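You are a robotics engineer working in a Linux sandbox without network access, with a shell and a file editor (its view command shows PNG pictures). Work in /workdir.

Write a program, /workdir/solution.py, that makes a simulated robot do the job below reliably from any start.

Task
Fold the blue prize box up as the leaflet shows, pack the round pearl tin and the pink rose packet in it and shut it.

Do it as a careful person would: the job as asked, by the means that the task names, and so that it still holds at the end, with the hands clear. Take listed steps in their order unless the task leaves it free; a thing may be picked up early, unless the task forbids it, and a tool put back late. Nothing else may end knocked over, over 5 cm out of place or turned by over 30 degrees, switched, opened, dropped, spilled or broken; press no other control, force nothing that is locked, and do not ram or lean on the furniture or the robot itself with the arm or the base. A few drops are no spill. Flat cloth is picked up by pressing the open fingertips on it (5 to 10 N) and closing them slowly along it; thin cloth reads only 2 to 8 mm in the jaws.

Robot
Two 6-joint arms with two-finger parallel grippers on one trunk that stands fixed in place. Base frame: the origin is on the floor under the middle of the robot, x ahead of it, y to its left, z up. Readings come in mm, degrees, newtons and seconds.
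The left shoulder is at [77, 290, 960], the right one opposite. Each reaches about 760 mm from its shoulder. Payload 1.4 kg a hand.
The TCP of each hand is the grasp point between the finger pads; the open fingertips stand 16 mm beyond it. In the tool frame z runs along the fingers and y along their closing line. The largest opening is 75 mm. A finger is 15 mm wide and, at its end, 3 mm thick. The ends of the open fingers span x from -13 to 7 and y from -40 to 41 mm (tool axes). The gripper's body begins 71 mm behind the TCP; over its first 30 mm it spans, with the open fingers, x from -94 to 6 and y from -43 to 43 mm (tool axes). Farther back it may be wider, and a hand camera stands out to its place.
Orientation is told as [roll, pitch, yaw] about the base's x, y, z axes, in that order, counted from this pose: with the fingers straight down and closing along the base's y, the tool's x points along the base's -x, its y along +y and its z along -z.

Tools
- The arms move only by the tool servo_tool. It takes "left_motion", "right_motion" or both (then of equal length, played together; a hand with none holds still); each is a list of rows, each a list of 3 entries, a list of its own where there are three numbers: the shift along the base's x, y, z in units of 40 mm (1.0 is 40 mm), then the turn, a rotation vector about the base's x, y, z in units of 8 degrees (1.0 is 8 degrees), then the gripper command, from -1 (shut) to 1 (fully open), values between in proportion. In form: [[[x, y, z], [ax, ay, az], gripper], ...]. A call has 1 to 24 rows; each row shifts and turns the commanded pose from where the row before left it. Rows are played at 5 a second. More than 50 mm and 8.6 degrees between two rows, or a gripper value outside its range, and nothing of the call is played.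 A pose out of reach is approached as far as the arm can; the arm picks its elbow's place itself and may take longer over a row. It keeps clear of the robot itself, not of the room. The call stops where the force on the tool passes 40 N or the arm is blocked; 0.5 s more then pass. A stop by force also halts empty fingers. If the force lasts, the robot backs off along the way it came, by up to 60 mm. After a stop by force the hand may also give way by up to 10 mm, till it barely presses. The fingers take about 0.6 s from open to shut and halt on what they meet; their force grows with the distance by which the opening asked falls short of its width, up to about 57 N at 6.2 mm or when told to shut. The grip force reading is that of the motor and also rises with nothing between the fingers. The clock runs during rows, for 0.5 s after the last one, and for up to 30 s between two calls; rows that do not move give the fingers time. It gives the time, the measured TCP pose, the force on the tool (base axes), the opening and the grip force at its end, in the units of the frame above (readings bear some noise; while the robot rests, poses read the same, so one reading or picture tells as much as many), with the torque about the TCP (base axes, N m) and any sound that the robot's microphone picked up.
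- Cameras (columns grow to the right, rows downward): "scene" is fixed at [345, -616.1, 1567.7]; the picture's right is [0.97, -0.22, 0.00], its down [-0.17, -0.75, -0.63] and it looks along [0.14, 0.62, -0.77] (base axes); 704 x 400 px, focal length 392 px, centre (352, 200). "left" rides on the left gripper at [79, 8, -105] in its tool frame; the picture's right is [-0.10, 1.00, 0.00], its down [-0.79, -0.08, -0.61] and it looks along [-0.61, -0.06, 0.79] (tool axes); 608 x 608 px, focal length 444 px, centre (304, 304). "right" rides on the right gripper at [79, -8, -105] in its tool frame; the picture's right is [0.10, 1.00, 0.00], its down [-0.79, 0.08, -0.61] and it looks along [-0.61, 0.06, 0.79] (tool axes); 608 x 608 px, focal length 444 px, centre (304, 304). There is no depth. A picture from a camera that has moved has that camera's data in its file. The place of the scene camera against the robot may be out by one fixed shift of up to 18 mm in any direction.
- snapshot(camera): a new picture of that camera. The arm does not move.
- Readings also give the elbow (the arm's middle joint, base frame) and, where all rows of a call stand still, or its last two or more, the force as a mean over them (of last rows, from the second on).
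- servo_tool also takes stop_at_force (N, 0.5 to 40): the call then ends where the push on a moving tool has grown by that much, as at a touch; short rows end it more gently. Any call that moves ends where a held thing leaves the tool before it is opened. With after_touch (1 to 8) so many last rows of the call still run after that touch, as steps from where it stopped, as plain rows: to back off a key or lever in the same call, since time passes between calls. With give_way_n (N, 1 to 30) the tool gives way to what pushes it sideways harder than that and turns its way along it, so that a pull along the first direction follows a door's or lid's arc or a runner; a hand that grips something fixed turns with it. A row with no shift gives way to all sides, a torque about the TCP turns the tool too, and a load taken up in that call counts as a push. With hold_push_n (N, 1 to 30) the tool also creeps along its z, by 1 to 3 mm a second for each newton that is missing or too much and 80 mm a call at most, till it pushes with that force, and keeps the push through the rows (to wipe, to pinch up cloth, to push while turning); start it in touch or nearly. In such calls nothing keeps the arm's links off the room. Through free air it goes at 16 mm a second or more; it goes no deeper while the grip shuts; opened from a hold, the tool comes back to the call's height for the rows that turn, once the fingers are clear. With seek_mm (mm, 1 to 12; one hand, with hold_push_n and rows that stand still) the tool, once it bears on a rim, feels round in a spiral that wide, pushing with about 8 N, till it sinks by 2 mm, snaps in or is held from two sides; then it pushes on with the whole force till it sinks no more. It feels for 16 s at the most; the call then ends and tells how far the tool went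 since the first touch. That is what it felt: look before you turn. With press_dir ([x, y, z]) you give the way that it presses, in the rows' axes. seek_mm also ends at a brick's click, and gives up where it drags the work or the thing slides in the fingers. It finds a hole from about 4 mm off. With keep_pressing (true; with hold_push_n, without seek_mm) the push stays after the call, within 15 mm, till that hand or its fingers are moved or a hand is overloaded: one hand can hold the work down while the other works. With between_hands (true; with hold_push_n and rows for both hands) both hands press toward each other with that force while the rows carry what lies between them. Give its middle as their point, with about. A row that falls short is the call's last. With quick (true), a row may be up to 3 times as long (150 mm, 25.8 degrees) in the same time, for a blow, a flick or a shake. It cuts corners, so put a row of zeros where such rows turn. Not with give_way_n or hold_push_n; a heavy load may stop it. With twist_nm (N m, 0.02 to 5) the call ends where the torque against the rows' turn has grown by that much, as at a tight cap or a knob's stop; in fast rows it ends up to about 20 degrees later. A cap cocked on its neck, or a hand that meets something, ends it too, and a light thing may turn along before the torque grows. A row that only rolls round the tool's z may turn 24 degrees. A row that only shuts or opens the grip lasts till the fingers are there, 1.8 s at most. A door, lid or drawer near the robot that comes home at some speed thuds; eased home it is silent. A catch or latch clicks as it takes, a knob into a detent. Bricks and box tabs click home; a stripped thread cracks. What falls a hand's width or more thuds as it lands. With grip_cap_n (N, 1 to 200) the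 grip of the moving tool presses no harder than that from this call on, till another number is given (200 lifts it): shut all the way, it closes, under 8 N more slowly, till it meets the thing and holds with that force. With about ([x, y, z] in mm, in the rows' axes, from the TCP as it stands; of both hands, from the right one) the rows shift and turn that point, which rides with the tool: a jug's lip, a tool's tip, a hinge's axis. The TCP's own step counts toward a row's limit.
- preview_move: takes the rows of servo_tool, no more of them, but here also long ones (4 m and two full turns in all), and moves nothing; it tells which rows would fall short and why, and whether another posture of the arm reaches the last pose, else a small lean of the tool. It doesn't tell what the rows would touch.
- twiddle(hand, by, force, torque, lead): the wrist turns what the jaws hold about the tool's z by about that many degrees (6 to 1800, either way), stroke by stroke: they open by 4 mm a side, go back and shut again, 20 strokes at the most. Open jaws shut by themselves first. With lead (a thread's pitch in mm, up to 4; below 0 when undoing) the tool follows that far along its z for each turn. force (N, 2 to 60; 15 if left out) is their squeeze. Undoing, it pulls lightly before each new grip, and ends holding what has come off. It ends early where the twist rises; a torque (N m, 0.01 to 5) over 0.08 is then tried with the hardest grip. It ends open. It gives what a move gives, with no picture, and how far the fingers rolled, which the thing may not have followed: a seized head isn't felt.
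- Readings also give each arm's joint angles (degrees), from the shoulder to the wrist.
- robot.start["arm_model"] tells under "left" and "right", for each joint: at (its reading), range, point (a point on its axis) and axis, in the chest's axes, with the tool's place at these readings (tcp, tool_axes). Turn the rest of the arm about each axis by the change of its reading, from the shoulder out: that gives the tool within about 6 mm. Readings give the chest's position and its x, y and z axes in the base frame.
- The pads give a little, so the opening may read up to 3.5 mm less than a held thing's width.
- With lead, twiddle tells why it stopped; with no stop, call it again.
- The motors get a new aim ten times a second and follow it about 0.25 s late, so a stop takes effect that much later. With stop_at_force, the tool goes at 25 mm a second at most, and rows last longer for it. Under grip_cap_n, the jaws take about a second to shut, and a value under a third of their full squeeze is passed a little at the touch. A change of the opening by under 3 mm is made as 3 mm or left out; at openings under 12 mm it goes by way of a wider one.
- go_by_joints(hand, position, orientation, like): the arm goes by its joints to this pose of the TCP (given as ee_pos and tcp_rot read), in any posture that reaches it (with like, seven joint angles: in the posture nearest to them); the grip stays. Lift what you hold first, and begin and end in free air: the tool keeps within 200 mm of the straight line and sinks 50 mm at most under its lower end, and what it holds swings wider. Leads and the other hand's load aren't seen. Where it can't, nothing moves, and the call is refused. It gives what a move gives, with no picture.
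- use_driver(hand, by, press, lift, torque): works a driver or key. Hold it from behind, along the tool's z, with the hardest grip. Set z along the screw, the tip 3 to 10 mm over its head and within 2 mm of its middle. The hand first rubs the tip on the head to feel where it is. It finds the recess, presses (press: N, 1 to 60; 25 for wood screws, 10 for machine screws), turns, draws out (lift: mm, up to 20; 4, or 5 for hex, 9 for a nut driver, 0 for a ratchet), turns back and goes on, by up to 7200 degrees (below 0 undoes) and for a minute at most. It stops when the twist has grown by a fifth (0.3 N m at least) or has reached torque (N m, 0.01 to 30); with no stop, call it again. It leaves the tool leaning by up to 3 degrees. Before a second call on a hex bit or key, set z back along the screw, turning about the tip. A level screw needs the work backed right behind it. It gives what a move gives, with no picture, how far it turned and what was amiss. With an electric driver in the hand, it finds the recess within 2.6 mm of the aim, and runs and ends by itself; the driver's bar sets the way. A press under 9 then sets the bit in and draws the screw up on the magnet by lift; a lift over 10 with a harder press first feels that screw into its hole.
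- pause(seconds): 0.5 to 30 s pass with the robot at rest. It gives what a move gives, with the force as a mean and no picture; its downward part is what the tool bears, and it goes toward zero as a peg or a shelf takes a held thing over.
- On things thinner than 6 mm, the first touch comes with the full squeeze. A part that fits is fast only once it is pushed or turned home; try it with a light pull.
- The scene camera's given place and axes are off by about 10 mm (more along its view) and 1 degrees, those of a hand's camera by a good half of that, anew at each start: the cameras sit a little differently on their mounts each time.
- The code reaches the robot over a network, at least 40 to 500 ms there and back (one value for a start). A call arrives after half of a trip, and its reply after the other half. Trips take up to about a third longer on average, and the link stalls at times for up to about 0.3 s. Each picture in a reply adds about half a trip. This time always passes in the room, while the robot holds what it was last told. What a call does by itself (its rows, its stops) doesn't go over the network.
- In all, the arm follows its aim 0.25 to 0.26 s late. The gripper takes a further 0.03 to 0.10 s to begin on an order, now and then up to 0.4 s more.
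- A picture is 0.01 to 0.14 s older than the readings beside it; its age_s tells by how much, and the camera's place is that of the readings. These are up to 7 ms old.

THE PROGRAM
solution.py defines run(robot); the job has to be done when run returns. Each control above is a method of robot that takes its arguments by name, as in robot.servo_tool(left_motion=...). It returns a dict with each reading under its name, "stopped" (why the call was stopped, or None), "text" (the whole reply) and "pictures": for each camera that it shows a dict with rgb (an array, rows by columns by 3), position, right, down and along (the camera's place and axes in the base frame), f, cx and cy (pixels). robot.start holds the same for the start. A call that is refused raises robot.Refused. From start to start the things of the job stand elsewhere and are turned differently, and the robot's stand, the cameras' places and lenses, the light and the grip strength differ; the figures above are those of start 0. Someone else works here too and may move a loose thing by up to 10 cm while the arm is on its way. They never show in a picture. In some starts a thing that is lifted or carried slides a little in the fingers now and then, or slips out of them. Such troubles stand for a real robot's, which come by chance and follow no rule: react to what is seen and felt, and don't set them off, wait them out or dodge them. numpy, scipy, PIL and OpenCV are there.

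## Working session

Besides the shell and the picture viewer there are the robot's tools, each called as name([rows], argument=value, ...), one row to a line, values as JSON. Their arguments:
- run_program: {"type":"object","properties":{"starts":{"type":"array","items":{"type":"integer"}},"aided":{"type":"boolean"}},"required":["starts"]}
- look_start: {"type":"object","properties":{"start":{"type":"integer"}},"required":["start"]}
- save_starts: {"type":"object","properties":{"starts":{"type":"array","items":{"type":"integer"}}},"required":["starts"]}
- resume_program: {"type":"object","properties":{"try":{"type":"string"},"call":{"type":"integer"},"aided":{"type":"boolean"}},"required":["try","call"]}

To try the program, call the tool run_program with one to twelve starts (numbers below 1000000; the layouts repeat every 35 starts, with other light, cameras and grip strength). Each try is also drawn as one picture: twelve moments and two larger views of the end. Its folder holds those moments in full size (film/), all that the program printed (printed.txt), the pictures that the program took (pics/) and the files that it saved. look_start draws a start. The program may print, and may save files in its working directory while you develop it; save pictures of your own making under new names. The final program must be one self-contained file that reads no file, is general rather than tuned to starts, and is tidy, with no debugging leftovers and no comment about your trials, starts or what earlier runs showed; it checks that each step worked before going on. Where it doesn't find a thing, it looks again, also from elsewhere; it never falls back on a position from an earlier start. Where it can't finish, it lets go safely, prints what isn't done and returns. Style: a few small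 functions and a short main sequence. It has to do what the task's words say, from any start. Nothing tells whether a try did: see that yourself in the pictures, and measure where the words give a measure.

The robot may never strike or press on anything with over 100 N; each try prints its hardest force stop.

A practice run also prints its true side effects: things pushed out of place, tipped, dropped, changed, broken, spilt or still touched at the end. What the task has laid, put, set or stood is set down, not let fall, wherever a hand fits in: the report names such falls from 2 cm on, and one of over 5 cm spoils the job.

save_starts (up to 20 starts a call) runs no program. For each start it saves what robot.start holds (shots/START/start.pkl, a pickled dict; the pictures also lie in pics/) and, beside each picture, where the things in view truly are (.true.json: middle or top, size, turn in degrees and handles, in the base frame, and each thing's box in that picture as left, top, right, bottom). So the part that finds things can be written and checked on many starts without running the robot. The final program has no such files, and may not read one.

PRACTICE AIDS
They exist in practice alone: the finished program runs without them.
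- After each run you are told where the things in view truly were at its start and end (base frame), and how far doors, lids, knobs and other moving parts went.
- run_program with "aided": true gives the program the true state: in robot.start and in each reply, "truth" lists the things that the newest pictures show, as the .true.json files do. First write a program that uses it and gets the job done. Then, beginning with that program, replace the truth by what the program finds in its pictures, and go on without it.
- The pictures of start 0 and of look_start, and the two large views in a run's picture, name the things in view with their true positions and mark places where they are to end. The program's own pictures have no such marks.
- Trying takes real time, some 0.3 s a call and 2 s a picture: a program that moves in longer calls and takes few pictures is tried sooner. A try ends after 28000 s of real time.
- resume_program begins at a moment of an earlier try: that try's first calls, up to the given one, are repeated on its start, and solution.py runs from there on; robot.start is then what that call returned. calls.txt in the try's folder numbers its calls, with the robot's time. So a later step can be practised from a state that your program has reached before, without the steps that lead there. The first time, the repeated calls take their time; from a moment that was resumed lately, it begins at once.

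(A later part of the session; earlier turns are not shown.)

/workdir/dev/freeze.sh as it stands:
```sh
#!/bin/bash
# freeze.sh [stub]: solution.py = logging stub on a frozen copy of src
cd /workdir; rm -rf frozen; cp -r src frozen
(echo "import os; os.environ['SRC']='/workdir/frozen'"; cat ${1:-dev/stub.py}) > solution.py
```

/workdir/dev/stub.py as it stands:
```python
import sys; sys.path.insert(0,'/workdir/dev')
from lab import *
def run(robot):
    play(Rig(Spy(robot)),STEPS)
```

View /workdir/runs/089_start45/film.png

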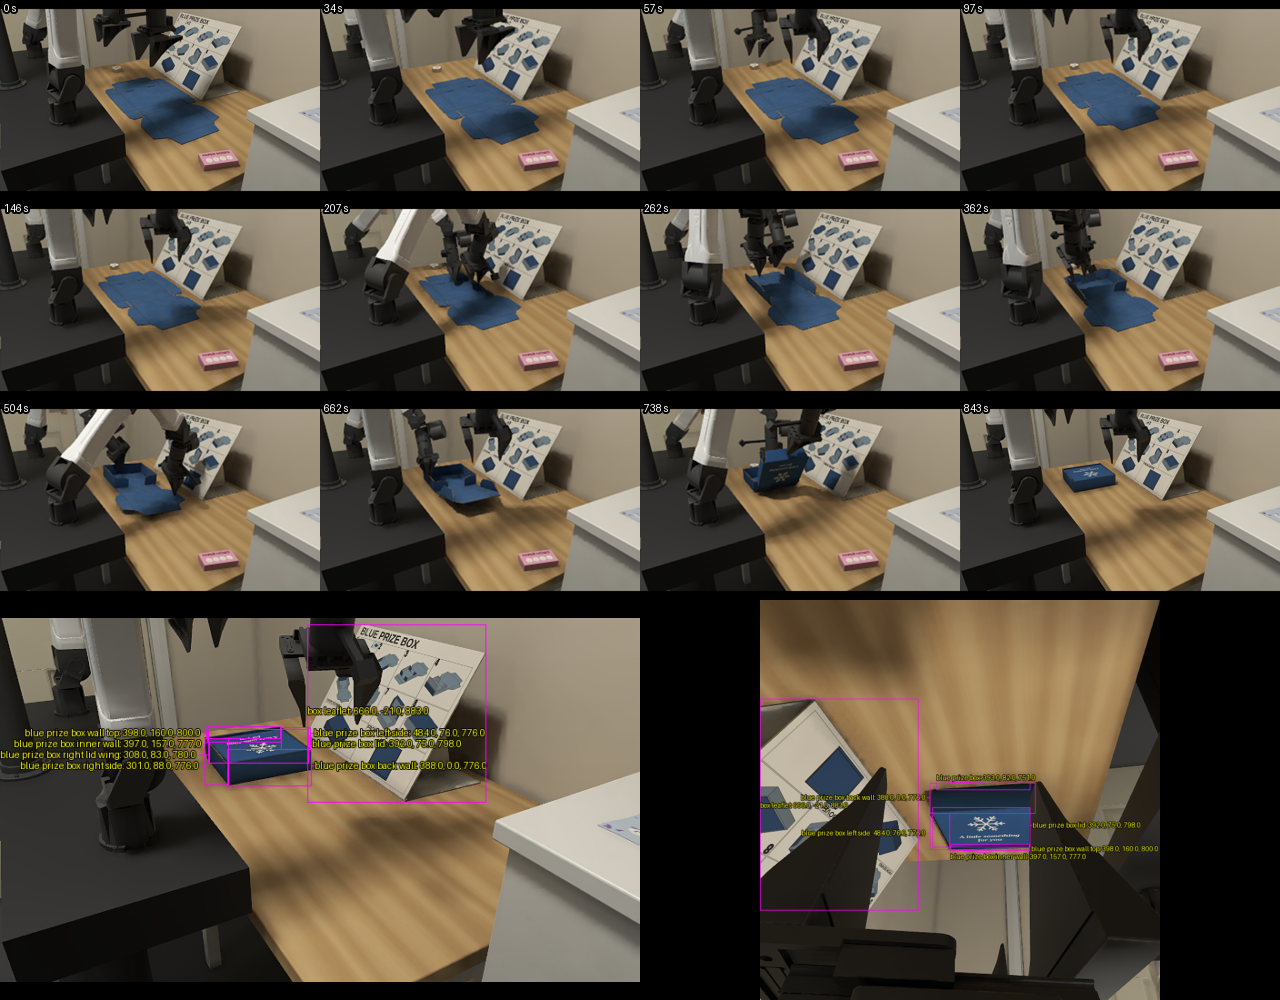

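```bash
cd /workdir && cat runs/089_start45/printed.txt; cp solution.py old1/solution_089.py; rm -rf old1/src_089; cp -r src old1/src_089; bash dev/freeze.sh
```

```text
(no output)
```

run_program(starts=[11,12,13,14,16,17,18,19,20,21,23,24], aided=true)

```text
start 11: the program ran to its end; ended at 837 s after 422 calls; force stops 0; side effects: none; picture: runs/090_start11/film.png
truly, at the start (base frame, mm): blue prize box middle [502.0, -171.0, 751.0], turned 174.0 degrees; round pearl tin middle [447.0, 175.0, 760.0], turned -38.0 degrees; blue prize box inside top [501.0, -172.0, 753.0], turned 174.0 degrees; pink rose packet middle [619.0, -505.0, 760.0], turned 9.0 degrees; blue prize box right front ear middle [399.0, -51.0, 751.0], turned to -0.0 degrees (shut 90.0, open 0.0); blue prize box right side middle [387.0, -158.0, 751.0], turned to 0.0 degrees (shut 90.0, open 0.0); blue prize box right lid wing middle [373.0, -367.0, 751.0], turned to 0.0 degrees (shut 90.0, open 0.0); blue prize box inner wall middle [520.0, -12.0, 751.0], turned to 0.0 degrees (shut 90.0, open 0.0); blue prize box wall top middle [517.0, -38.0, 751.0], turned to -0.0 degrees (shut 90.0, open 0.0); blue prize box front wall middle [513.0, -66.0, 751.0], turned to -0.0 degrees (shut 90.0, open 0.0); blue prize box lid flap middle [468.0, -471.0, 751.0], turned to 0.0 degrees (shut 90.0, open 0.0); blue prize box lid middle [478.0, -376.0, 751.0], turned to 0.0 degrees (shut 90.0, open 0.0); blue prize box right back ear middle [375.0, -262.0, 751.0], turned to 0.0 degrees (shut 90.0, open 0.0); blue prize box left front ear middle [628.0, -77.0, 751.0], turned to -0.0 degrees (shut 90.0, open 0.0); blue prize box back wall middle [490.0, -276.0, 751.0],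 turned to -0.0 degrees (shut 90.0, open 0.0)
truly, at the end (base frame, mm): blue prize box middle [436.0, 77.0, 751.0], turned 179.0 degrees; blue prize box wall top middle [437.0, 155.0, 800.0], turned to 80.9 degrees (shut 90.0, open 0.0); blue prize box front wall middle [437.0, 159.0, 776.0], turned to 89.5 degrees (shut 90.0, open 0.0); blue prize box lid flap middle [437.0, 147.0, 781.0], turned to 87.3 degrees (shut 90.0, open 0.0); blue prize box inner wall middle [437.0, 152.0, 777.0], turned to 98.2 degrees (shut 90.0, open 0.0); blue prize box right lid wing middle [350.0, 74.0, 782.0], turned to 93.6 degrees (shut 90.0, open 0.0); blue prize box right side middle [344.0, 78.0, 776.0], turned to 89.1 degrees (shut 90.0, open 0.0); blue prize box lid middle [436.0, 70.0, 800.0], turned to 92.3 degrees (shut 90.0, open 0.0); blue prize box left side middle [528.0, 75.0, 776.0], turned to 89.1 degrees (shut 90.0, open 0.0); blue prize box right back ear middle [370.0, -1.0, 776.0], turned to 89.6 degrees (shut 90.0, open 0.0); blue prize box back wall middle [435.0, -6.0, 776.0], turned to 87.4 degrees (shut 90.0, open 0.0)
truly, parts that move: blue prize box right front ear turns from 90 (shut) to 0 (open) degrees: -0 at the start, -2 to 151.9 on the way, 89.6 at the end; blue prize box right side turns from 90 (shut) to 0 (open) degrees: 0 at the start, -3 to 135.3 on the way, 89.1 at the end; blue prize box right lid wing turns from 90 (shut) to 0 (open) degrees: 0 at the start, -1.5 to 160.2 on the way, 93.6 at the end; blue prize box inner wall turns from 90 (shut) to 0 (open) degrees: 0 at the start, 0 to 100.7 on the way, 98.2 at the end; blue prize box wall top turns from 90 (shut) to 0 (open) degrees: -0 at the start, -0 to 98.3 on the way, 80.9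 at the end; blue prize box front wall turns from 90 (shut) to 0 (open) degrees: -0 at the start, -0.3 to 90.8 on the way, 89.5 at the end; blue prize box lid flap turns from 90 (shut) to 0 (open) degrees: 0 at the start, 0 to 120.8 on the way, 87.3 at the end; blue prize box lid turns from 90 (shut) to 0 (open) degrees: 0 at the start, -1 to 92.3 on the way, 92.3 at the end

start 12: the program ran to its end; ended at 782 s after 394 calls; force stops 0; side effects: none; picture: runs/090_start12/film.png
truly, at the start (base frame, mm): blue prize box middle [505.0, -108.0, 751.0], turned -15.0 degrees; round pearl tin middle [565.0, 336.0, 760.0], turned 26.0 degrees; blue prize box inside top [505.0, -107.0, 753.0], turned -15.0 degrees; pink rose packet middle [591.0, -391.0, 760.0], turned 118.0 degrees; blue prize box inner wall middle [464.0, -263.0, 751.0], turned to 0.0 degrees (shut 90.0, open 0.0); blue prize box left front ear middle [366.0, -183.0, 751.0], turned to -0.0 degrees (shut 90.0, open 0.0); blue prize box wall top middle [471.0, -237.0, 751.0], turned to -0.0 degrees (shut 90.0, open 0.0); blue prize box left lid wing middle [456.0, 121.0, 751.0], turned to 0.0 degrees (shut 90.0, open 0.0); blue prize box front wall middle [478.0, -211.0, 751.0], turned to -0.0 degrees (shut 90.0, open 0.0); blue prize box lid flap middle [582.0, 184.0, 751.0], turned to 0.0 degrees (shut 90.0, open 0.0)
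truly, at the end (base frame, mm): blue prize box middle [441.0, -78.0, 751.0], turned 2.0 degrees; blue prize box wall top middle [443.0, -157.0, 800.0], turned to 79.4 degrees (shut 90.0, open 0.0); blue prize box front wall middle [443.0, -160.0, 776.0], turned to 89.5 degrees (shut 90.0, open 0.0); blue prize box inner wall middle [443.0, -153.0, 777.0], turned to 99.6 degrees (shut 90.0, open 0.0); blue prize box left side middle [349.0, -81.0, 776.0], turned to 89.4 degrees (shut 90.0, open 0.0); blue prize box left lid wing middle [355.0, -76.0, 779.0], turned to 92.6 degrees (shut 90.0, open 0.0); blue prize box lid middle [441.0, -71.0, 798.0], turned to 93.9 degrees (shut 90.0, open 0.0); blue prize box right side middle [533.0, -76.0, 776.0], turned to 89.4 degrees (shut 90.0, open 0.0); blue prize box left back ear middle [374.0, -2.0, 776.0], turned to 89.4 degrees (shut 90.0, open 0.0); blue prize box back wall middle [439.0, 4.0, 776.0], turned to 87.5 degrees (shut 90.0, open 0.0)
truly, parts that move: blue prize box inner wall turns from 90 (shut) to 0 (open) degrees: 0 at the start, 0 to 105.1 on the way, 99.6 at the end; blue prize box left front ear turns from 90 (shut) to 0 (open) degrees: -0 at the start, -3.4 to 160.6 on the way, 89.6 at the end; blue prize box wall top turns from 90 (shut) to 0 (open) degrees: -0 at the start, -0 to 97.9 on the way, 79.4 at the end; blue prize box left lid wing turns from 90 (shut) to 0 (open) degrees: 0 at the start, -1.8 to 157.6 on the way, 92.6 at the end; blue prize box front wall turns from 90 (shut) to 0 (open) degrees: -0 at the start, -0 to 91 on the way, 89.5 at the end; blue prize box lid flap turns from 90 (shut) to 0 (open) degrees: 0 at the start, 0 to 118.1 on the way, 85.9 at the end; blue prize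 box left side turns from 90 (shut) to 0 (open) degrees: 0 at the start, -2.5 to 136.1 on the way, 89.4 at the end; blue prize box right front ear turns from 90 (shut) to 0 (open) degrees: -0 at the start, -3.1 to 151.3 on the way, 89.6 at the end

start 13: the program ran to its end; ended at 824 s after 401 calls; force stops 0; side effects: none; picture: runs/090_start13/film.png
truly, at the start (base frame, mm): blue prize box middle [426.0, 100.0, 751.0], turned 173.0 degrees; round pearl tin middle [486.0, 336.0, 760.0], turned 73.0 degrees; blue prize box inside top [426.0, 98.0, 753.0], turned 173.0 degrees; pink rose packet middle [449.0, -298.0, 760.0], turned 44.0 degrees; blue prize box right lid wing middle [295.0, -94.0, 751.0], turned to 0.0 degrees (shut 90.0, open 0.0); blue prize box lid middle [400.0, -104.0, 751.0], turned to 0.0 degrees (shut 90.0, open 0.0); blue prize box lid flap middle [388.0, -200.0, 751.0], turned to 0.0 degrees (shut 90.0, open 0.0); blue prize box right back ear middle [298.0, 10.0, 751.0], turned to 0.0 degrees (shut 90.0, open 0.0); blue prize box back wall middle [413.0, -5.0, 751.0], turned to -0.0 degrees (shut 90.0, open 0.0); blue prize box left lid wing middle [504.0, -121.0, 751.0], turned to 0.0 degrees (shut 90.0, open 0.0); blue prize box right side middle [311.0, 115.0, 751.0], turned to 0.0 degrees (shut 90.0, open 0.0); blue prize box left back ear middle [527.0, -19.0, 751.0], turned to 0.0 degrees (shut 90.0, open 0.0); blue prize box right front ear middle [325.0, 221.0, 751.0], turned to -0.0 degrees (shut 90.0, open 0.0); blue prize box inner wall middle [446.0, 259.0, 751.0], turned to 0.0 degrees (shut 90.0, open 0.0); blue prize box left side middle [541.0, 86.0, 751.0], turned to 0.0 degrees (shut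 90.0, open 0.0); blue prize box wall top middle [443.0, 232.0, 751.0], turned to -0.0 degrees (shut 90.0, open 0.0)
truly, at the end (base frame, mm): blue prize box middle [385.0, 86.0, 751.0], turned -178.0 degrees; blue prize box wall top middle [383.0, 165.0, 800.0], turned to 78.8 degrees (shut 90.0, open 0.0); blue prize box front wall middle [383.0, 168.0, 776.0], turned to 89.5 degrees (shut 90.0, open 0.0); blue prize box inner wall middle [383.0, 161.0, 777.0], turned to 100.2 degrees (shut 90.0, open 0.0); blue prize box lid middle [385.0, 79.0, 797.0], turned to 94.2 degrees (shut 90.0, open 0.0); blue prize box right side middle [294.0, 84.0, 776.0], turned to 89.5 degrees (shut 90.0, open 0.0); blue prize box right lid wing middle [300.0, 79.0, 779.0], turned to 96.1 degrees (shut 90.0, open 0.0); blue prize box left lid wing middle [469.0, 84.0, 779.0], turned to 101.3 degrees (shut 90.0, open 0.0); blue prize box left side middle [477.0, 89.0, 776.0], turned to 89.5 degrees (shut 90.0, open 0.0); blue prize box back wall middle [388.0, 4.0, 776.0], turned to 87.6 degrees (shut 90.0, open 0.0); cotton craft rag middle [628.0, -622.0, 951.0], its own corners [[742.0, -512.0, 951.0], [524.0, -506.0, 951.0], [518.0, -726.0, 951.0], [736.0, -732.0, 951.0]], 100% lying open
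truly, parts that move: blue prize box right lid wing turns from 90 (shut) to 0 (open) degrees: 0 at the start, 0 to 163.9 on the way, 96.1 at the end; blue prize box lid turns from 90 (shut) to 0 (open) degrees: 0 at the start, -0.9 to 94.2 on the way, 94.2 at the end; blue prize box lid flap turns from 90 (shut) to 0 (open) degrees: 0 at the start, 0 to 126.2 on the way, 85.5 at the end; blue prize box right back ear turns from 90 (shut) to 0 (open) degrees: 0 at the start, -4.9 to 154.2 on the way, 89.4 at the end; blue prize box back wall turns from 90 (shut) to 0 (open) degrees: -0 at the start, -1.2 to 90.5 on the way, 87.6 at the end; blue prize box left lid wing turns from 90 (shut) to 0 (open) degrees: 0 at the start, 0 to 172 on the way, 101.3 at the end; blue prize box right side turns from 90 (shut) to 0 (open) degrees: 0 at the start, -1.6 to 136.9 on the way, 89.5 at the end; blue prize box left back ear turns from 90 (shut) to 0 (open) degrees: 0 at the start, -4.3 to 148.8 on the way, 89.7 at the end

start 14: the program ran to its end; ended at 733 s after 375 calls; force stops 0; side effects: none; picture: runs/090_start14/film.png
truly, at the start (base frame, mm): blue prize box middle [479.0, 1.0, 751.0], turned -163.0 degrees; round pearl tin middle [628.0, 170.0, 760.0], turned 159.0 degrees; blue prize box inside top [480.0, -1.0, 753.0], turned -163.0 degrees; pink rose packet middle [505.0, -481.0, 760.0], turned -101.0 degrees; blue prize box inner wall middle [433.0, 154.0, 751.0], turned to 0.0 degrees (shut 90.0, open 0.0); cotton craft rag middle [628.0, -772.0, 951.0], its own corners [[742.0, -662.0, 951.0], [524.0, -656.0, 951.0], [518.0, -876.0, 951.0], [735.0, -882.0, 951.0]], 100% lying open; blue prize box wall top middle [440.0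, 128.0, 751.0], turned to -0.0 degrees (shut 90.0, open 0.0); blue prize box right lid wing middle [439.0, -230.0, 751.0], turned to 0.0 degrees (shut 90.0, open 0.0); blue prize box right front ear middle [337.0, 70.0, 751.0], turned to -0.0 degrees (shut 90.0, open 0.0); blue prize box lid flap middle [567.0, -288.0, 751.0], turned to 0.0 degrees (shut 90.0, open 0.0); blue prize box front wall middle [448.0, 102.0, 751.0], turned to -0.0 degrees (shut 90.0, open 0.0)
truly, at the end (base frame, mm): blue prize box middle [386.0, 86.0, 751.0], turned -179.0 degrees; blue prize box inside top [386.0, 84.0, 753.0], turned -179.0 degrees; blue prize box wall top middle [385.0, 165.0, 800.0], turned to 79.6 degrees (shut 90.0, open 0.0); blue prize box front wall middle [385.0, 168.0, 776.0], turned to 89.5 degrees (shut 90.0, open 0.0); blue prize box inner wall middle [385.0, 161.0, 777.0], turned to 99.4 degrees (shut 90.0, open 0.0); blue prize box lid flap middle [385.0, 156.0, 774.0], turned to 85.3 degrees (shut 90.0, open 0.0); blue prize box lid middle [386.0, 79.0, 797.0], turned to 94.5 degrees (shut 90.0, open 0.0); blue prize box right side middle [295.0, 84.0, 776.0], turned to 89.6 degrees (shut 90.0, open 0.0); blue prize box right lid wing middle [301.0, 80.0, 778.0], turned to 95.1 degrees (shut 90.0, open 0.0); blue prize box left side middle [478.0, 88.0, 776.0], turned to 89.6 degrees (shut 90.0, open 0.0); blue prize box back wall middle [388.0, 3.0, 776.0], turned to 87.6 degrees (shut 90.0, open 0.0)
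truly, parts that move: blue prize box inner wall turns from 90 (shut) to 0 (open) degrees: 0 at the start, 0 to 102.6 on the way, 99.4 at the end; blue prize box wall top turns from 90 (shut) to 0 (open) degrees: -0 at the start, -0 to 92.1 on the way, 79.6 at the end; blue prize box right lid wing turns from 90 (shut) to 0 (open) degrees: 0 at the start, 0 to 161.8 on the way, 95.1 at the end; blue prize box right front ear turns from 90 (shut) to 0 (open) degrees: -0 at the start, -4 to 149.9 on the way, 89.6 at the end; blue prize box lid flap turns from 90 (shut) to 0 (open) degrees: 0 at the start, 0 to 124.8 on the way, 85.3 at the end; blue prize box front wall turns from 90 (shut) to 0 (open) degrees: -0 at the start, -0 to 91.3 on the way, 89.5 at the end; blue prize box right back ear turns from 90 (shut) to 0 (open) degrees: 0 at the start, -4 to 158.3 on the way, 89.5 at the end; blue prize box lid turns from 90 (shut) to 0 (open) degrees: 0 at the start, -0.9 to 94.5 on the way, 94.5 at the end

start 16: the program ran to its end; ended at 827 s after 460 calls; force stops 2, the hardest at 40 N; side effects: none; picture: runs/090_start16/film.png
truly, at the start (base frame, mm): blue prize box middle [475.0, -70.0, 751.0], turned 165.0 degrees; round pearl tin middle [627.0, 237.0, 760.0], turned 117.0 degrees; blue prize box inside top [475.0, -72.0, 753.0], turned 165.0 degrees; pink rose packet middle [514.0, -497.0, 760.0], turned 119.0 degrees; blue prize box right back ear middle [336.0, -142.0, 751.0], turned to 0.0 degrees (shut 90.0, open 0.0); blue prize box right lid wing middle [319.0, -245.0, 751.0], turned to 0.0 degrees (shut 90.0, open 0.0); blue prize box lid middle [422.0, -270.0, 751.0], turned to 0.0 degrees (shut 90.0, open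 0.0); blue prize box back wall middle [448.0, -173.0, 751.0], turned to -0.0 degrees (shut 90.0, open 0.0); blue prize box right side middle [363.0, -40.0, 751.0], turned to 0.0 degrees (shut 90.0, open 0.0); blue prize box lid flap middle [397.0, -362.0, 751.0], turned to 0.0 degrees (shut 90.0, open 0.0); blue prize box left lid wing middle [523.0, -300.0, 751.0], turned to 0.0 degrees (shut 90.0, open 0.0); blue prize box right front ear middle [391.0, 63.0, 751.0], turned to -0.0 degrees (shut 90.0, open 0.0); blue prize box left back ear middle [559.0, -202.0, 751.0], turned to 0.0 degrees (shut 90.0, open 0.0); blue prize box front wall middle [502.0, 32.0, 751.0], turned to -0.0 degrees (shut 90.0, open 0.0); blue prize box left side middle [587.0, -100.0, 751.0], turned to 0.0 degrees (shut 90.0, open 0.0); blue prize box wall top middle [510.0, 58.0, 751.0], turned to -0.0 degrees (shut 90.0, open 0.0)
truly, at the end (base frame, mm): blue prize box middle [393.0, 89.0, 751.0], turned -177.0 degrees; round pearl tin middle [433.0, 115.0, 763.0], turned 73.0 degrees; blue prize box inside top [393.0, 88.0, 753.0], turned -177.0 degrees; pink rose packet middle [514.0, -497.0, 760.0], turned 119.0 degrees; blue prize box lid flap middle [402.0, -104.0, 925.0], turned to 71.2 degrees (shut 90.0, open 0.0); blue prize box wall top middle [389.0, 168.0, 800.0], turned to 82.4 degrees (shut 90.0, open 0.0); blue prize box front wall middle [389.0, 171.0, 776.0], turned to 89.4 degrees (shut 90.0, open 0.0); blue prize box lid middle [400.0, -72.0, 847.0], turned to 11.6 degrees (shut 90.0, open 0.0); blue prize box left lid wing middle [483.0, -55.0, 860.0], turned to 101.0 degrees (shut 90.0, open 0.0); blue prize box inner wall middle [389.0, 164.0, 777.0], turned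 to 96.7 degrees (shut 90.0, open 0.0); blue prize box right lid wing middle [313.0, -62.0, 860.0], turned to 92.2 degrees (shut 90.0, open 0.0); blue prize box left side middle [485.0, 94.0, 776.0], turned to 89.0 degrees (shut 90.0, open 0.0); box leaflet middle [734.0, -208.0, 883.0], turned -93.0 degrees; blue prize box right side middle [301.0, 85.0, 776.0], turned to 89.8 degrees (shut 90.0, open 0.0); blue prize box back wall middle [397.0, -10.0, 768.0], turned to 43.0 degrees (shut 90.0, open 0.0); blue prize box left back ear middle [461.0, 12.0, 776.0], turned to 85.7 degrees (shut 90.0, open 0.0)
truly, parts that move: blue prize box right back ear turns from 90 (shut) to 0 (open) degrees: 0 at the start, -3.6 to 154 on the way, 88.6 at the end; blue prize box right lid wing turns from 90 (shut) to 0 (open) degrees: 0 at the start, 0 to 157 on the way, 92.2 at the end; blue prize box lid turns from 90 (shut) to 0 (open) degrees: 0 at the start, -0.8 to 28.7 on the way, 11.6 at the end; blue prize box back wall turns from 90 (shut) to 0 (open) degrees: -0 at the start, -1.2 to 90.5 on the way, 43 at the end; blue prize box right side turns from 90 (shut) to 0 (open) degrees: 0 at the start, -1.4 to 136.4 on the way, 89.8 at the end; blue prize box lid flap turns from 90 (shut) to 0 (open) degrees: 0 at the start, 0 to 123.4 on the way, 71.2 at the end; blue prize box left lid wing turns from 90 (shut) to 0 (open) degrees: 0 at the start, 0 to 172 on the way, 101 at the end; blue prize box right front ear turns from 90 (shut) to 0 (open) degrees: -0 at the start, -3.6 to 149.5 on the way, 89.6 at the end

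start 17: the program ran to its end; ended at 831 s after 434 calls; force stops 0; side effects: none; picture: runs/090_start17/film.png
truly, at the start (base frame, mm): blue prize box middle [440.0, -26.0, 751.0], turned -169.0 degrees; round pearl tin middle [566.0, 342.0, 760.0], turned 153.0 degrees; blue prize box inside top [440.0, -27.0, 753.0], turned -169.0 degrees; pink rose packet middle [544.0, -440.0, 760.0], turned -129.0 degrees; blue prize box right back ear middle [346.0, -150.0, 751.0], turned to 0.0 degrees (shut 90.0, open 0.0); blue prize box right lid wing middle [375.0, -251.0, 751.0], turned to 0.0 degrees (shut 90.0, open 0.0); blue prize box back wall middle [459.0, -129.0, 751.0], turned to -0.0 degrees (shut 90.0, open 0.0); blue prize box right side middle [326.0, -47.0, 751.0], turned to 0.0 degrees (shut 90.0, open 0.0); blue prize box lid middle [478.0, -228.0, 751.0], turned to 0.0 degrees (shut 90.0, open 0.0); blue prize box lid flap middle [496.0, -322.0, 751.0], turned to 0.0 degrees (shut 90.0, open 0.0); blue prize box left back ear middle [573.0, -107.0, 751.0], turned to 0.0 degrees (shut 90.0, open 0.0); blue prize box left lid wing middle [582.0, -212.0, 751.0], turned to 0.0 degrees (shut 90.0, open 0.0); blue prize box front wall middle [420.0, 78.0, 751.0], turned to -0.0 degrees (shut 90.0, open 0.0); blue prize box left side middle [553.0, -4.0, 751.0], turned to 0.0 degrees (shut 90.0, open 0.0); blue prize box wall top middle [415.0, 105.0, 751.0], turned to -0.0 degrees (shut 90.0, open 0.0); blue prize box inner wall middle [410.0, 132.0, 751.0], turned to 0.0 degrees (shut 90.0, open 0.0)
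truly, at the end (base frame, mm): blue prize box middle [397.0, 82.0, 751.0], turned 176.0 degrees; blue prize box wall top middle [402.0, 160.0, 800.0], turned to 80.8 degrees (shut 90.0, open 0.0); blue prize box front wall middle [402.0, 164.0, 776.0], turned to 89.5 degrees (shut 90.0, open 0.0); blue prize box inner wall middle [401.0, 157.0, 777.0], turned to 98.2 degrees (shut 90.0, open 0.0); blue prize box lid flap middle [401.0, 152.0, 777.0], turned to 86.1 degrees (shut 90.0, open 0.0); blue prize box lid middle [396.0, 75.0, 798.0], turned to 93.6 degrees (shut 90.0, open 0.0); blue prize box right lid wing middle [311.0, 83.0, 780.0], turned to 93.2 degrees (shut 90.0, open 0.0); blue prize box right side middle [305.0, 88.0, 776.0], turned to 89.4 degrees (shut 90.0, open 0.0); blue prize box left side middle [488.0, 76.0, 776.0], turned to 89.4 degrees (shut 90.0, open 0.0); blue prize box back wall middle [392.0, 0.0, 776.0], turned to 87.5 degrees (shut 90.0, open 0.0)
truly, parts that move: blue prize box right back ear turns from 90 (shut) to 0 (open) degrees: 0 at the start, -3 to 154.9 on the way, 89.4 at the end; blue prize box right lid wing turns from 90 (shut) to 0 (open) degrees: 0 at the start, -0.2 to 159 on the way, 93.2 at the end; blue prize box back wall turns from 90 (shut) to 0 (open) degrees: -0 at the start, -1.1 to 90.5 on the way, 87.5 at the end; blue prize box right side turns from 90 (shut) to 0 (open) degrees: 0 at the start, -2.2 to 135.9 on the way, 89.4 at the end; blue prize box lid turns from 90 (shut) to 0 (open) degrees: 0 at the start, -1 to 93.6 on the way, 93.6 at the end; blue prize box lid flap turns from 90 (shut) to 0 (open) degrees: 0 at the start, 0 to 116.7 on the way, 86.1 at the end; blue prize box left back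 ear turns from 90 (shut) to 0 (open) degrees: 0 at the start, -2.4 to 150.7 on the way, 89.6 at the end; blue prize box left lid wing turns from 90 (shut) to 0 (open) degrees: 0 at the start, 0 to 167.7 on the way, 97.9 at the end

start 18: the program ran to its end; ended at 784 s after 391 calls; force stops 0; side effects: none; picture: runs/090_start18/film.png
truly, at the start (base frame, mm): blue prize box middle [478.0, 3.0, 751.0], turned -174.0 degrees; round pearl tin middle [646.0, 338.0, 760.0], turned 133.0 degrees; blue prize box inside top [478.0, 1.0, 753.0], turned -174.0 degrees; pink rose packet middle [621.0, -415.0, 760.0], turned -64.0 degrees; blue prize box right lid wing middle [394.0, -216.0, 751.0], turned to 0.0 degrees (shut 90.0, open 0.0); blue prize box lid flap middle [509.0, -298.0, 751.0], turned to 0.0 degrees (shut 90.0, open 0.0); blue prize box inner wall middle [462.0, 162.0, 751.0], turned to 0.0 degrees (shut 90.0, open 0.0); blue prize box right front ear middle [352.0, 98.0, 751.0], turned to -0.0 degrees (shut 90.0, open 0.0); blue prize box wall top middle [464.0, 135.0, 751.0], turned to -0.0 degrees (shut 90.0, open 0.0); blue prize box lid middle [499.0, -203.0, 751.0], turned to 0.0 degrees (shut 90.0, open 0.0); blue prize box right back ear middle [374.0, -114.0, 751.0], turned to 0.0 degrees (shut 90.0, open 0.0); blue prize box front wall middle [467.0, 108.0, 751.0], turned to -0.0 degrees (shut 90.0, open 0.0)
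truly, at the end (base frame, mm): blue prize box middle [440.0, 80.0, 751.0], turned 179.0 degrees; blue prize box wall top middle [442.0, 158.0, 800.0], turned to 80.4 degrees (shut 90.0, open 0.0); blue prize box right front ear middle [380.0, 160.0, 776.0], turned to 89.6 degrees (shut 90.0, open 0.0); blue prize box front wall middle [442.0, 162.0, 776.0], turned to 89.5 degrees (shut 90.0, open 0.0); blue prize box inner wall middle [442.0, 155.0, 777.0], turned to 98.7 degrees (shut 90.0, open 0.0); blue prize box lid flap middle [442.0, 150.0, 777.0], turned to 86.2 degrees (shut 90.0, open 0.0); blue prize box right side middle [349.0, 82.0, 776.0], turned to 89.5 degrees (shut 90.0, open 0.0); blue prize box right lid wing middle [355.0, 78.0, 780.0], turned to 93.9 degrees (shut 90.0, open 0.0); blue prize box lid middle [440.0, 73.0, 798.0], turned to 93.6 degrees (shut 90.0, open 0.0); blue prize box left side middle [532.0, 78.0, 776.0], turned to 89.4 degrees (shut 90.0, open 0.0); blue prize box right back ear middle [374.0, 3.0, 776.0], turned to 89.4 degrees (shut 90.0, open 0.0); blue prize box back wall middle [438.0, -3.0, 776.0], turned to 87.5 degrees (shut 90.0, open 0.0)
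truly, parts that move: blue prize box right lid wing turns from 90 (shut) to 0 (open) degrees: 0 at the start, -1.9 to 160.2 on the way, 93.9 at the end; blue prize box lid flap turns from 90 (shut) to 0 (open) degrees: 0 at the start, 0 to 121.3 on the way, 86.2 at the end; blue prize box inner wall turns from 90 (shut) to 0 (open) degrees: 0 at the start, 0 to 109.7 on the way, 98.7 at the end; blue prize box right front ear turns from 90 (shut) to 0 (open) degrees: -0 at the start, -2.8 to 153.5 on the way, 89.6 at the end; blue prize box wall top turns from 90 (shut) to 0 (open) degrees: -0 at the start, -0 to 97.3 on the way, 80.4 at the end; blue prize box lid turns from 90 (shut) to 0 (open) degrees: 0 at the start, -0.7 to 93.6 on the way, 93.6 at the end; blue prize box right back ear turns from 90 (shut) to 0 (open) degrees: 0 at the start, -2.8 to 148.3 on the way, 89.4 at the end; blue prize box front wall turns from 90 (shut) to 0 (open) degrees: -0 at the start, -0 to 91 on the way, 89.5 at the end

start 19: the program ran to its end; ended at 799 s after 429 calls; force stops 0; side effects: none; picture: runs/090_start19/film.png
truly, at the start (base frame, mm): blue prize box middle [514.0, -109.0, 751.0], turned 162.0 degrees; round pearl tin middle [587.0, 134.0, 760.0], turned -159.0 degrees; blue prize box inside top [513.0, -111.0, 753.0], turned 162.0 degrees; pink rose packet middle [547.0, -498.0, 760.0], turned -5.0 degrees; blue prize box lid flap middle [422.0, -397.0, 751.0], turned to 0.0 degrees (shut 90.0, open 0.0); blue prize box right lid wing middle [350.0, -276.0, 751.0], turned to 0.0 degrees (shut 90.0, open 0.0); blue prize box lid middle [451.0, -306.0, 751.0], turned to 0.0 degrees (shut 90.0, open 0.0)
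truly, at the end (base frame, mm): blue prize box middle [442.0, 77.0, 751.0], turned 177.0 degrees; blue prize box wall top middle [446.0, 156.0, 800.0], turned to 78.4 degrees (shut 90.0, open 0.0); blue prize box right front ear middle [384.0, 159.0, 776.0], turned to 89.6 degrees (shut 90.0, open 0.0); blue prize box front wall middle [446.0, 159.0, 776.0], turned to 89.5 degrees (shut 90.0, open 0.0); blue prize box lid flap middle [445.0, 148.0, 782.0], turned to 87.7 degrees (shut 90.0, open 0.0); blue prize box inner wall middle [446.0, 152.0, 777.0], turned to 100.6 degrees (shut 90.0, open 0.0); blue prize box right lid wing middle [354.0, 78.0, 782.0], turned to 89.3 degrees (shut 90.0, open 0.0); blue prize box right side middle [350.0, 82.0, 776.0], turned to 89.5 degrees (shut 90.0, open 0.0); blue prize box lid middle [441.0, 70.0, 801.0], turned to 91.8 degrees (shut 90.0, open 0.0); blue prize box left side middle [533.0, 72.0, 776.0], turned to 89.1 degrees (shut 90.0, open 0.0); blue prize box back wall middle [437.0, -5.0, 776.0], turned to 87.3 degrees (shut 90.0, open 0.0)
truly, parts that move: blue prize box lid flap turns from 90 (shut) to 0 (open) degrees: 0 at the start, 0 to 118.7 on the way, 87.7 at the end; blue prize box right lid wing turns from 90 (shut) to 0 (open) degrees: 0 at the start, -2.6 to 152.3 on the way, 89.3 at the end; blue prize box lid turns from 90 (shut) to 0 (open) degrees: 0 at the start, -0.9 to 91.8 on the way, 91.8 at the end; blue prize box right back ear turns from 90 (shut) to 0 (open) degrees: 0 at the start, -1.8 to 154.1 on the way, 89.4 at the end; blue prize box back wall turns from 90 (shut) to 0 (open) degrees: -0 at the start, -1.2 to 90.5 on the way, 87.3 at the end; blue prize box left lid wing turns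 from 90 (shut) to 0 (open) degrees: 0 at the start, 0 to 166.2 on the way, 96.1 at the end; blue prize box right side turns from 90 (shut) to 0 (open) degrees: 0 at the start, -1.6 to 135.2 on the way, 89.5 at the end; blue prize box left back ear turns from 90 (shut) to 0 (open) degrees: 0 at the start, -2.2 to 150.7 on the way, 89.4 at the end

start 20: the program ran to its end; ended at 1101 s after 562 calls; force stops 0; side effects: none; picture: runs/090_start20/film.png
truly, at the start (base frame, mm): blue prize box middle [339.0, -128.0, 751.0], turned 4.0 degrees; round pearl tin middle [480.0, 308.0, 760.0], turned -167.0 degrees; blue prize box inside top [339.0, -127.0, 753.0], turned 4.0 degrees; pink rose packet middle [369.0, -413.0, 760.0], turned 138.0 degrees; blue prize box inner wall middle [350.0, -288.0, 751.0], turned to 0.0 degrees (shut 90.0, open 0.0); blue prize box left front ear middle [231.0, -243.0, 751.0], turned to -0.0 degrees (shut 90.0, open 0.0); blue prize box lid flap middle [319.0, 173.0, 751.0], turned to 0.0 degrees (shut 90.0, open 0.0); blue prize box wall top middle [348.0, -261.0, 751.0], turned to -0.0 degrees (shut 90.0, open 0.0); blue prize box front wall middle [347.0, -234.0, 751.0], turned to -0.0 degrees (shut 90.0, open 0.0); cotton craft rag middle [528.0, -722.0, 951.0], its own corners [[642.0, -612.0, 951.0], [424.0, -606.0, 951.0], [418.0, -826.0, 951.0], [635.0, -832.0, 951.0]], 100% lying open; blue prize box lid middle [325.0, 78.0, 751.0], turned to 0.0 degrees (shut 90.0, open 0.0); blue prize box left lid wing middle [220.0, 73.0, 751.0], turned to 0.0 degrees (shut 90.0, open 0.0); blue prize box right lid wing middle [430.0, 88.0, 751.0], turned to 0.0 degrees (shut 90.0, open 0.0); blue prize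 box left side middle [224.0, -136.0, 751.0], turned to 0.0 degrees (shut 90.0, open 0.0); blue prize box right front ear middle [462.0, -228.0, 751.0], turned to -0.0 degrees (shut 90.0, open 0.0)
truly, at the end (base frame, mm): blue prize box middle [394.0, -90.0, 751.0], turned -2.0 degrees; blue prize box wall top middle [391.0, -168.0, 800.0], turned to 79.8 degrees (shut 90.0, open 0.0); blue prize box front wall middle [391.0, -171.0, 776.0], turned to 89.5 degrees (shut 90.0, open 0.0); blue prize box inner wall middle [391.0, -164.0, 777.0], turned to 99.2 degrees (shut 90.0, open 0.0); blue prize box lid flap middle [391.0, -160.0, 778.0], turned to 86.5 degrees (shut 90.0, open 0.0); blue prize box lid middle [394.0, -83.0, 799.0], turned to 93.2 degrees (shut 90.0, open 0.0); blue prize box left lid wing middle [309.0, -83.0, 780.0], turned to 96.0 degrees (shut 90.0, open 0.0); blue prize box left side middle [302.0, -87.0, 776.0], turned to 89.5 degrees (shut 90.0, open 0.0); blue prize box right side middle [486.0, -93.0, 776.0], turned to 89.3 degrees (shut 90.0, open 0.0); blue prize box back wall middle [397.0, -7.0, 776.0], turned to 87.5 degrees (shut 90.0, open 0.0); box leaflet middle [665.0, -144.0, 883.0], turned -95.0 degrees; cotton craft rag middle [528.0, -722.0, 951.0], its own corners [[642.0, -612.0, 951.0], [424.0, -606.0, 951.0], [418.0, -826.0, 951.0], [635.0, -832.0, 951.0]], 100% lying open
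truly, parts that move: blue prize box inner wall turns from 90 (shut) to 0 (open) degrees: 0 at the start, 0 to 100.4 on the way, 99.2 at the end; blue prize box left front ear turns from 90 (shut) to 0 (open) degrees: -0 at the start, -2.3 to 156.5 on the way, 89.6 at the end; blue prize box lid flap turns from 90 (shut) to 0 (open) degrees: 0 at the start, 0 to 119.4 on the way, 86.5 at the end; blue prize box wall top turns from 90 (shut) to 0 (open) degrees: -0 at the start, -0 to 92 on the way, 79.8 at the end; blue prize box front wall turns from 90 (shut) to 0 (open) degrees: -0 at the start, -0 to 101.3 on the way, 89.5 at the end; blue prize box lid turns from 90 (shut) to 0 (open) degrees: 0 at the start, -0.8 to 93.2 on the way, 93.2 at the end; blue prize box left lid wing turns from 90 (shut) to 0 (open) degrees: 0 at the start, 0 to 164 on the way, 96 at the end; blue prize box right lid wing turns from 90 (shut) to 0 (open) degrees: 0 at the start, 0 to 167.2 on the way, 97 at the end

start 21: the program ran to its end; ended at 145 s after 90 calls; force stops 0; side effects: none; picture: runs/090_start21/film.png
truly, at the start (base frame, mm): blue prize box middle [385.0, 18.0, 751.0], turned 178.0 degrees; round pearl tin middle [346.0, 346.0, 760.0], turned 72.0 degrees; blue prize box inside top [384.0, 16.0, 753.0], turned 178.0 degrees; pink rose packet middle [316.0, -407.0, 760.0], turned 105.0 degrees; blue prize box right front ear middle [273.0, 130.0, 751.0], turned to -0.0 degrees (shut 90.0, open 0.0); blue prize box wall top middle [390.0, 151.0, 751.0], turned to -0.0 degrees (shut 90.0, open 0.0); blue prize box inner wall middle [391.0, 178.0, 751.0], turned to 0.0 degrees (shut 90.0, open 0.0); blue prize box front wall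 middle [389.0, 123.0, 751.0], turned to -0.0 degrees (shut 90.0, open 0.0); blue prize box right side middle [269.0, 22.0, 751.0], turned to 0.0 degrees (shut 90.0, open 0.0); blue prize box lid flap middle [372.0, -284.0, 751.0], turned to 0.0 degrees (shut 90.0, open 0.0); blue prize box left front ear middle [504.0, 120.0, 751.0], turned to -0.0 degrees (shut 90.0, open 0.0); blue prize box right back ear middle [265.0, -83.0, 751.0], turned to 0.0 degrees (shut 90.0, open 0.0); blue prize box left side middle [500.0, 13.0, 751.0], turned to 0.0 degrees (shut 90.0, open 0.0); blue prize box right lid wing middle [271.0, -187.0, 751.0], turned to 0.0 degrees (shut 90.0, open 0.0); blue prize box back wall middle [380.0, -88.0, 751.0], turned to -0.0 degrees (shut 90.0, open 0.0); blue prize box lid middle [376.0, -188.0, 751.0], turned to 0.0 degrees (shut 90.0, open 0.0)
truly, at the end (base frame, mm): blue prize box middle [384.0, 17.0, 751.0], turned 178.0 degrees; round pearl tin middle [346.0, 346.0, 760.0], turned 72.0 degrees; blue prize box inside top [384.0, 16.0, 753.0], turned 178.0 degrees; pink rose packet middle [316.0, -407.0, 760.0], turned 105.0 degrees; blue prize box lid flap middle [372.0, -285.0, 751.0], turned to -0.0 degrees (shut 90.0, open 0.0); blue prize box lid middle [376.0, -189.0, 752.0], turned to -0.0 degrees (shut 90.0, open 0.0); blue prize box inner wall middle [391.0, 177.0, 752.0], turned to -0.0 degrees (shut 90.0, open 0.0); blue prize box right lid wing middle [270.0, -188.0, 752.0], turned to -0.0 degrees (shut 90.0, open 0.0); blue prize box wall top middle [389.0, 150.0, 752.0], turned to -0.0 degrees (shut 90.0, open 0.0); blue prize box left lid wing middle [481.0, -196.0, 752.0], turned to 0.0 degrees (shut 90.0, open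 0.0); blue prize box front wall middle [388.0, 123.0, 752.0], turned to 0.0 degrees (shut 90.0, open 0.0); blue prize box right front ear middle [273.0, 129.0, 752.0], turned to -0.0 degrees (shut 90.0, open 0.0); blue prize box back wall middle [380.0, -88.0, 752.0], turned to 0.0 degrees (shut 90.0, open 0.0); blue prize box left front ear middle [504.0, 120.0, 752.0], turned to 0.0 degrees (shut 90.0, open 0.0); blue prize box right back ear middle [265.0, -83.0, 752.0], turned to 0.0 degrees (shut 90.0, open 0.0); blue prize box left back ear middle [495.0, -92.0, 752.0], turned to 0.1 degrees (shut 90.0, open 0.0)
truly, parts that move: blue prize box right front ear turns from 90 (shut) to 0 (open) degrees: -0 at the start, -0 to -0 on the way, -0 at the end; blue prize box wall top turns from 90 (shut) to 0 (open) degrees: -0 at the start, -0 to -0 on the way, -0 at the end; blue prize box inner wall turns from 90 (shut) to 0 (open) degrees: 0 at the start, 0 to 0 on the way, -0 at the end; blue prize box front wall turns from 90 (shut) to 0 (open) degrees: -0 at the start, -0 to -0 on the way, 0 at the end; blue prize box right side turns from 90 (shut) to 0 (open) degrees: 0 at the start, 0 to 0 on the way, 0 at the end; blue prize box lid flap turns from 90 (shut) to 0 (open) degrees: 0 at the start, 0 to 0 on the way, -0 at the end; blue prize box left front ear turns from 90 (shut) to 0 (open) degrees: -0 at the start, -0 to -0 on the way, 0 at the end; blue prize box right back ear turns from 90 (shut) to 0 (open) degrees: 0 at the start, 0 to 0 on the way, 0 at the end

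start 23: the program ran to its end; ended at 779 s after 418 calls; force stops 0; side effects: none; picture: runs/090_start23/film.png
truly, at the start (base frame, mm): blue prize box middle [359.0, 52.0, 751.0], turned -173.0 degrees; round pearl tin middle [468.0, 332.0, 760.0], turned 55.0 degrees; blue prize box inside top [360.0, 50.0, 753.0], turned -173.0 degrees; pink rose packet middle [343.0, -402.0, 760.0], turned 167.0 degrees; blue prize box front wall middle [346.0, 157.0, 751.0], turned to -0.0 degrees (shut 90.0, open 0.0); blue prize box wall top middle [342.0, 184.0, 751.0], turned to -0.0 degrees (shut 90.0, open 0.0); blue prize box right front ear middle [231.0, 144.0, 751.0], turned to -0.0 degrees (shut 90.0, open 0.0); blue prize box inner wall middle [339.0, 211.0, 751.0], turned to 0.0 degrees (shut 90.0, open 0.0); blue prize box right side middle [245.0, 37.0, 751.0], turned to 0.0 degrees (shut 90.0, open 0.0); blue prize box left front ear middle [460.0, 173.0, 751.0], turned to -0.0 degrees (shut 90.0, open 0.0); blue prize box left side middle [474.0, 67.0, 751.0], turned to 0.0 degrees (shut 90.0, open 0.0); blue prize box back wall middle [373.0, -53.0, 751.0], turned to -0.0 degrees (shut 90.0, open 0.0); blue prize box right back ear middle [258.0, -67.0, 751.0], turned to 0.0 degrees (shut 90.0, open 0.0); blue prize box lid flap middle [398.0, -248.0, 751.0], turned to 0.0 degrees (shut 90.0, open 0.0); blue prize box left back ear middle [487.0, -38.0, 751.0], turned to 0.0 degrees (shut 90.0, open 0.0); blue prize box right lid wing middle [282.0, -169.0, 751.0], turned to 0.0 degrees (shut 90.0, open 0.0)
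truly, at the end (base frame, mm): blue prize box middle [396.0, 87.0, 751.0], turned 179.0 degrees; blue prize box wall top middle [397.0, 166.0, 800.0], turned to 79.2 degrees (shut 90.0, open 0.0); blue prize box front wall middle [397.0, 169.0, 776.0], turned to 89.5 degrees (shut 90.0, open 0.0); blue prize box inner wall middle [397.0, 162.0, 777.0], turned to 99.8 degrees (shut 90.0, open 0.0); blue prize box lid flap middle [397.0, 158.0, 779.0], turned to 86.7 degrees (shut 90.0, open 0.0); blue prize box lid middle [396.0, 80.0, 799.0], turned to 93.0 degrees (shut 90.0, open 0.0); blue prize box right lid wing middle [310.0, 84.0, 780.0], turned to 94.9 degrees (shut 90.0, open 0.0); blue prize box right side middle [304.0, 88.0, 776.0], turned to 89.3 degrees (shut 90.0, open 0.0); blue prize box left side middle [488.0, 86.0, 776.0], turned to 89.3 degrees (shut 90.0, open 0.0); blue prize box back wall middle [395.0, 5.0, 776.0], turned to 87.5 degrees (shut 90.0, open 0.0); box leaflet middle [677.0, -13.0, 883.0], turned -93.0 degrees
truly, parts that move: blue prize box front wall turns from 90 (shut) to 0 (open) degrees: -0 at the start, -0.1 to 91 on the way, 89.5 at the end; blue prize box wall top turns from 90 (shut) to 0 (open) degrees: -0 at the start, -0 to 96.1 on the way, 79.2 at the end; blue prize box right front ear turns from 90 (shut) to 0 (open) degrees: -0 at the start, -6.2 to 152.7 on the way, 89.6 at the end; blue prize box inner wall turns from 90 (shut) to 0 (open) degrees: 0 at the start, 0 to 110.8 on the way, 99.8 at the end; blue prize box right side turns from 90 (shut) to 0 (open) degrees: 0 at the start, 0 to 137.5 on the way, 89.3 at the end; blue prize box left front ear turns from 90 (shut) to 0 (open) degrees: -0 at the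 start, -1.8 to 149.4 on the way, 89.6 at the end; blue prize box left side turns from 90 (shut) to 0 (open) degrees: 0 at the start, 0 to 135.2 on the way, 89.3 at the end; blue prize box back wall turns from 90 (shut) to 0 (open) degrees: -0 at the start, -1.3 to 90.5 on the way, 87.5 at the end

start 24: the program ran to its end; ended at 878 s after 427 calls; force stops 0; side effects: none; picture: runs/090_start24/film.png
truly, at the start (base frame, mm): blue prize box middle [355.0, -84.0, 751.0], turned -5.0 degrees; round pearl tin middle [452.0, 384.0, 760.0], turned 136.0 degrees; blue prize box inside top [355.0, -82.0, 753.0], turned -5.0 degrees; pink rose packet middle [451.0, -356.0, 760.0], turned -157.0 degrees; blue prize box lid middle [372.0, 121.0, 751.0], turned to 0.0 degrees (shut 90.0, open 0.0); blue prize box left lid wing middle [267.0, 133.0, 751.0], turned to 0.0 degrees (shut 90.0, open 0.0); blue prize box back wall middle [364.0, 21.0, 751.0], turned to -0.0 degrees (shut 90.0, open 0.0); blue prize box left back ear middle [248.0, 30.0, 751.0], turned to 0.0 degrees (shut 90.0, open 0.0); blue prize box lid flap middle [379.0, 217.0, 751.0], turned to 0.0 degrees (shut 90.0, open 0.0); blue prize box right lid wing middle [477.0, 116.0, 751.0], turned to 0.0 degrees (shut 90.0, open 0.0); blue prize box right back ear middle [479.0, 11.0, 751.0], turned to 0.0 degrees (shut 90.0, open 0.0); blue prize box left side middle [240.0, -75.0, 751.0], turned to -0.0 degrees (shut 90.0, open 0.0); blue prize box right side middle [470.0, -93.0, 751.0], turned to 0.0 degrees (shut 90.0, open 0.0); blue prize box inner wall middle [342.0, -244.0, 751.0], turned to 0.0 degrees (shut 90.0, open 0.0); blue prize box wall top middle [344.0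, -217.0, 751.0], turned to -0.0 degrees (shut 90.0, open 0.0); blue prize box front wall middle [346.0, -190.0, 751.0], turned to -0.0 degrees (shut 90.0, open 0.0)
truly, at the end (base frame, mm): blue prize box middle [398.0, -83.0, 751.0], turned 1.0 degrees; blue prize box wall top middle [400.0, -162.0, 800.0], turned to 81.8 degrees (shut 90.0, open 0.0); blue prize box front wall middle [400.0, -165.0, 776.0], turned to 89.5 degrees (shut 90.0, open 0.0); blue prize box inner wall middle [400.0, -158.0, 777.0], turned to 97.3 degrees (shut 90.0, open 0.0); blue prize box lid middle [398.0, -76.0, 796.0], turned to 94.8 degrees (shut 90.0, open 0.0); blue prize box left side middle [307.0, -85.0, 776.0], turned to 89.8 degrees (shut 90.0, open 0.0); blue prize box left lid wing middle [313.0, -80.0, 778.0], turned to 96.8 degrees (shut 90.0, open 0.0); blue prize box right lid wing middle [482.0, -77.0, 778.0], turned to 100.2 degrees (shut 90.0, open 0.0); blue prize box right side middle [490.0, -82.0, 776.0], turned to 89.7 degrees (shut 90.0, open 0.0); blue prize box left back ear middle [333.0, -6.0, 776.0], turned to 89.4 degrees (shut 90.0, open 0.0); blue prize box back wall middle [397.0, -1.0, 776.0], turned to 87.6 degrees (shut 90.0, open 0.0)
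truly, parts that move: blue prize box lid turns from 90 (shut) to 0 (open) degrees: 0 at the start, -0.8 to 94.9 on the way, 94.8 at the end; blue prize box left lid wing turns from 90 (shut) to 0 (open) degrees: 0 at the start, 0 to 164.9 on the way, 96.8 at the end; blue prize box back wall turns from 90 (shut) to 0 (open) degrees: -0 at the start, -2.1 to 90.5 on the way, 87.6 at the end; blue prize box left back ear turns from 90 (shut) to 0 (open) degrees: 0 at the start, -6.4 to 163.6 on the way, 89.4 at the end; blue prize box lid flap turns from 90 (shut) to 0 (open) degrees: 0 at the start, 0 to 124.6 on the way, 84.9 at the end; blue prize box right lid wing turns from 90 (shut) to 0 (open) degrees: 0 at the start, 0 to 171.1 on the way, 100.2 at the end; blue prize box right back ear turns from 90 (shut) to 0 (open) degrees: 0 at the start, -2.4 to 151.8 on the way, 89.7 at the end; blue prize box left side turns from 90 (shut) to 0 (open) degrees: -0 at the start, -0 to 137.6 on the way, 89.8 at the end
```

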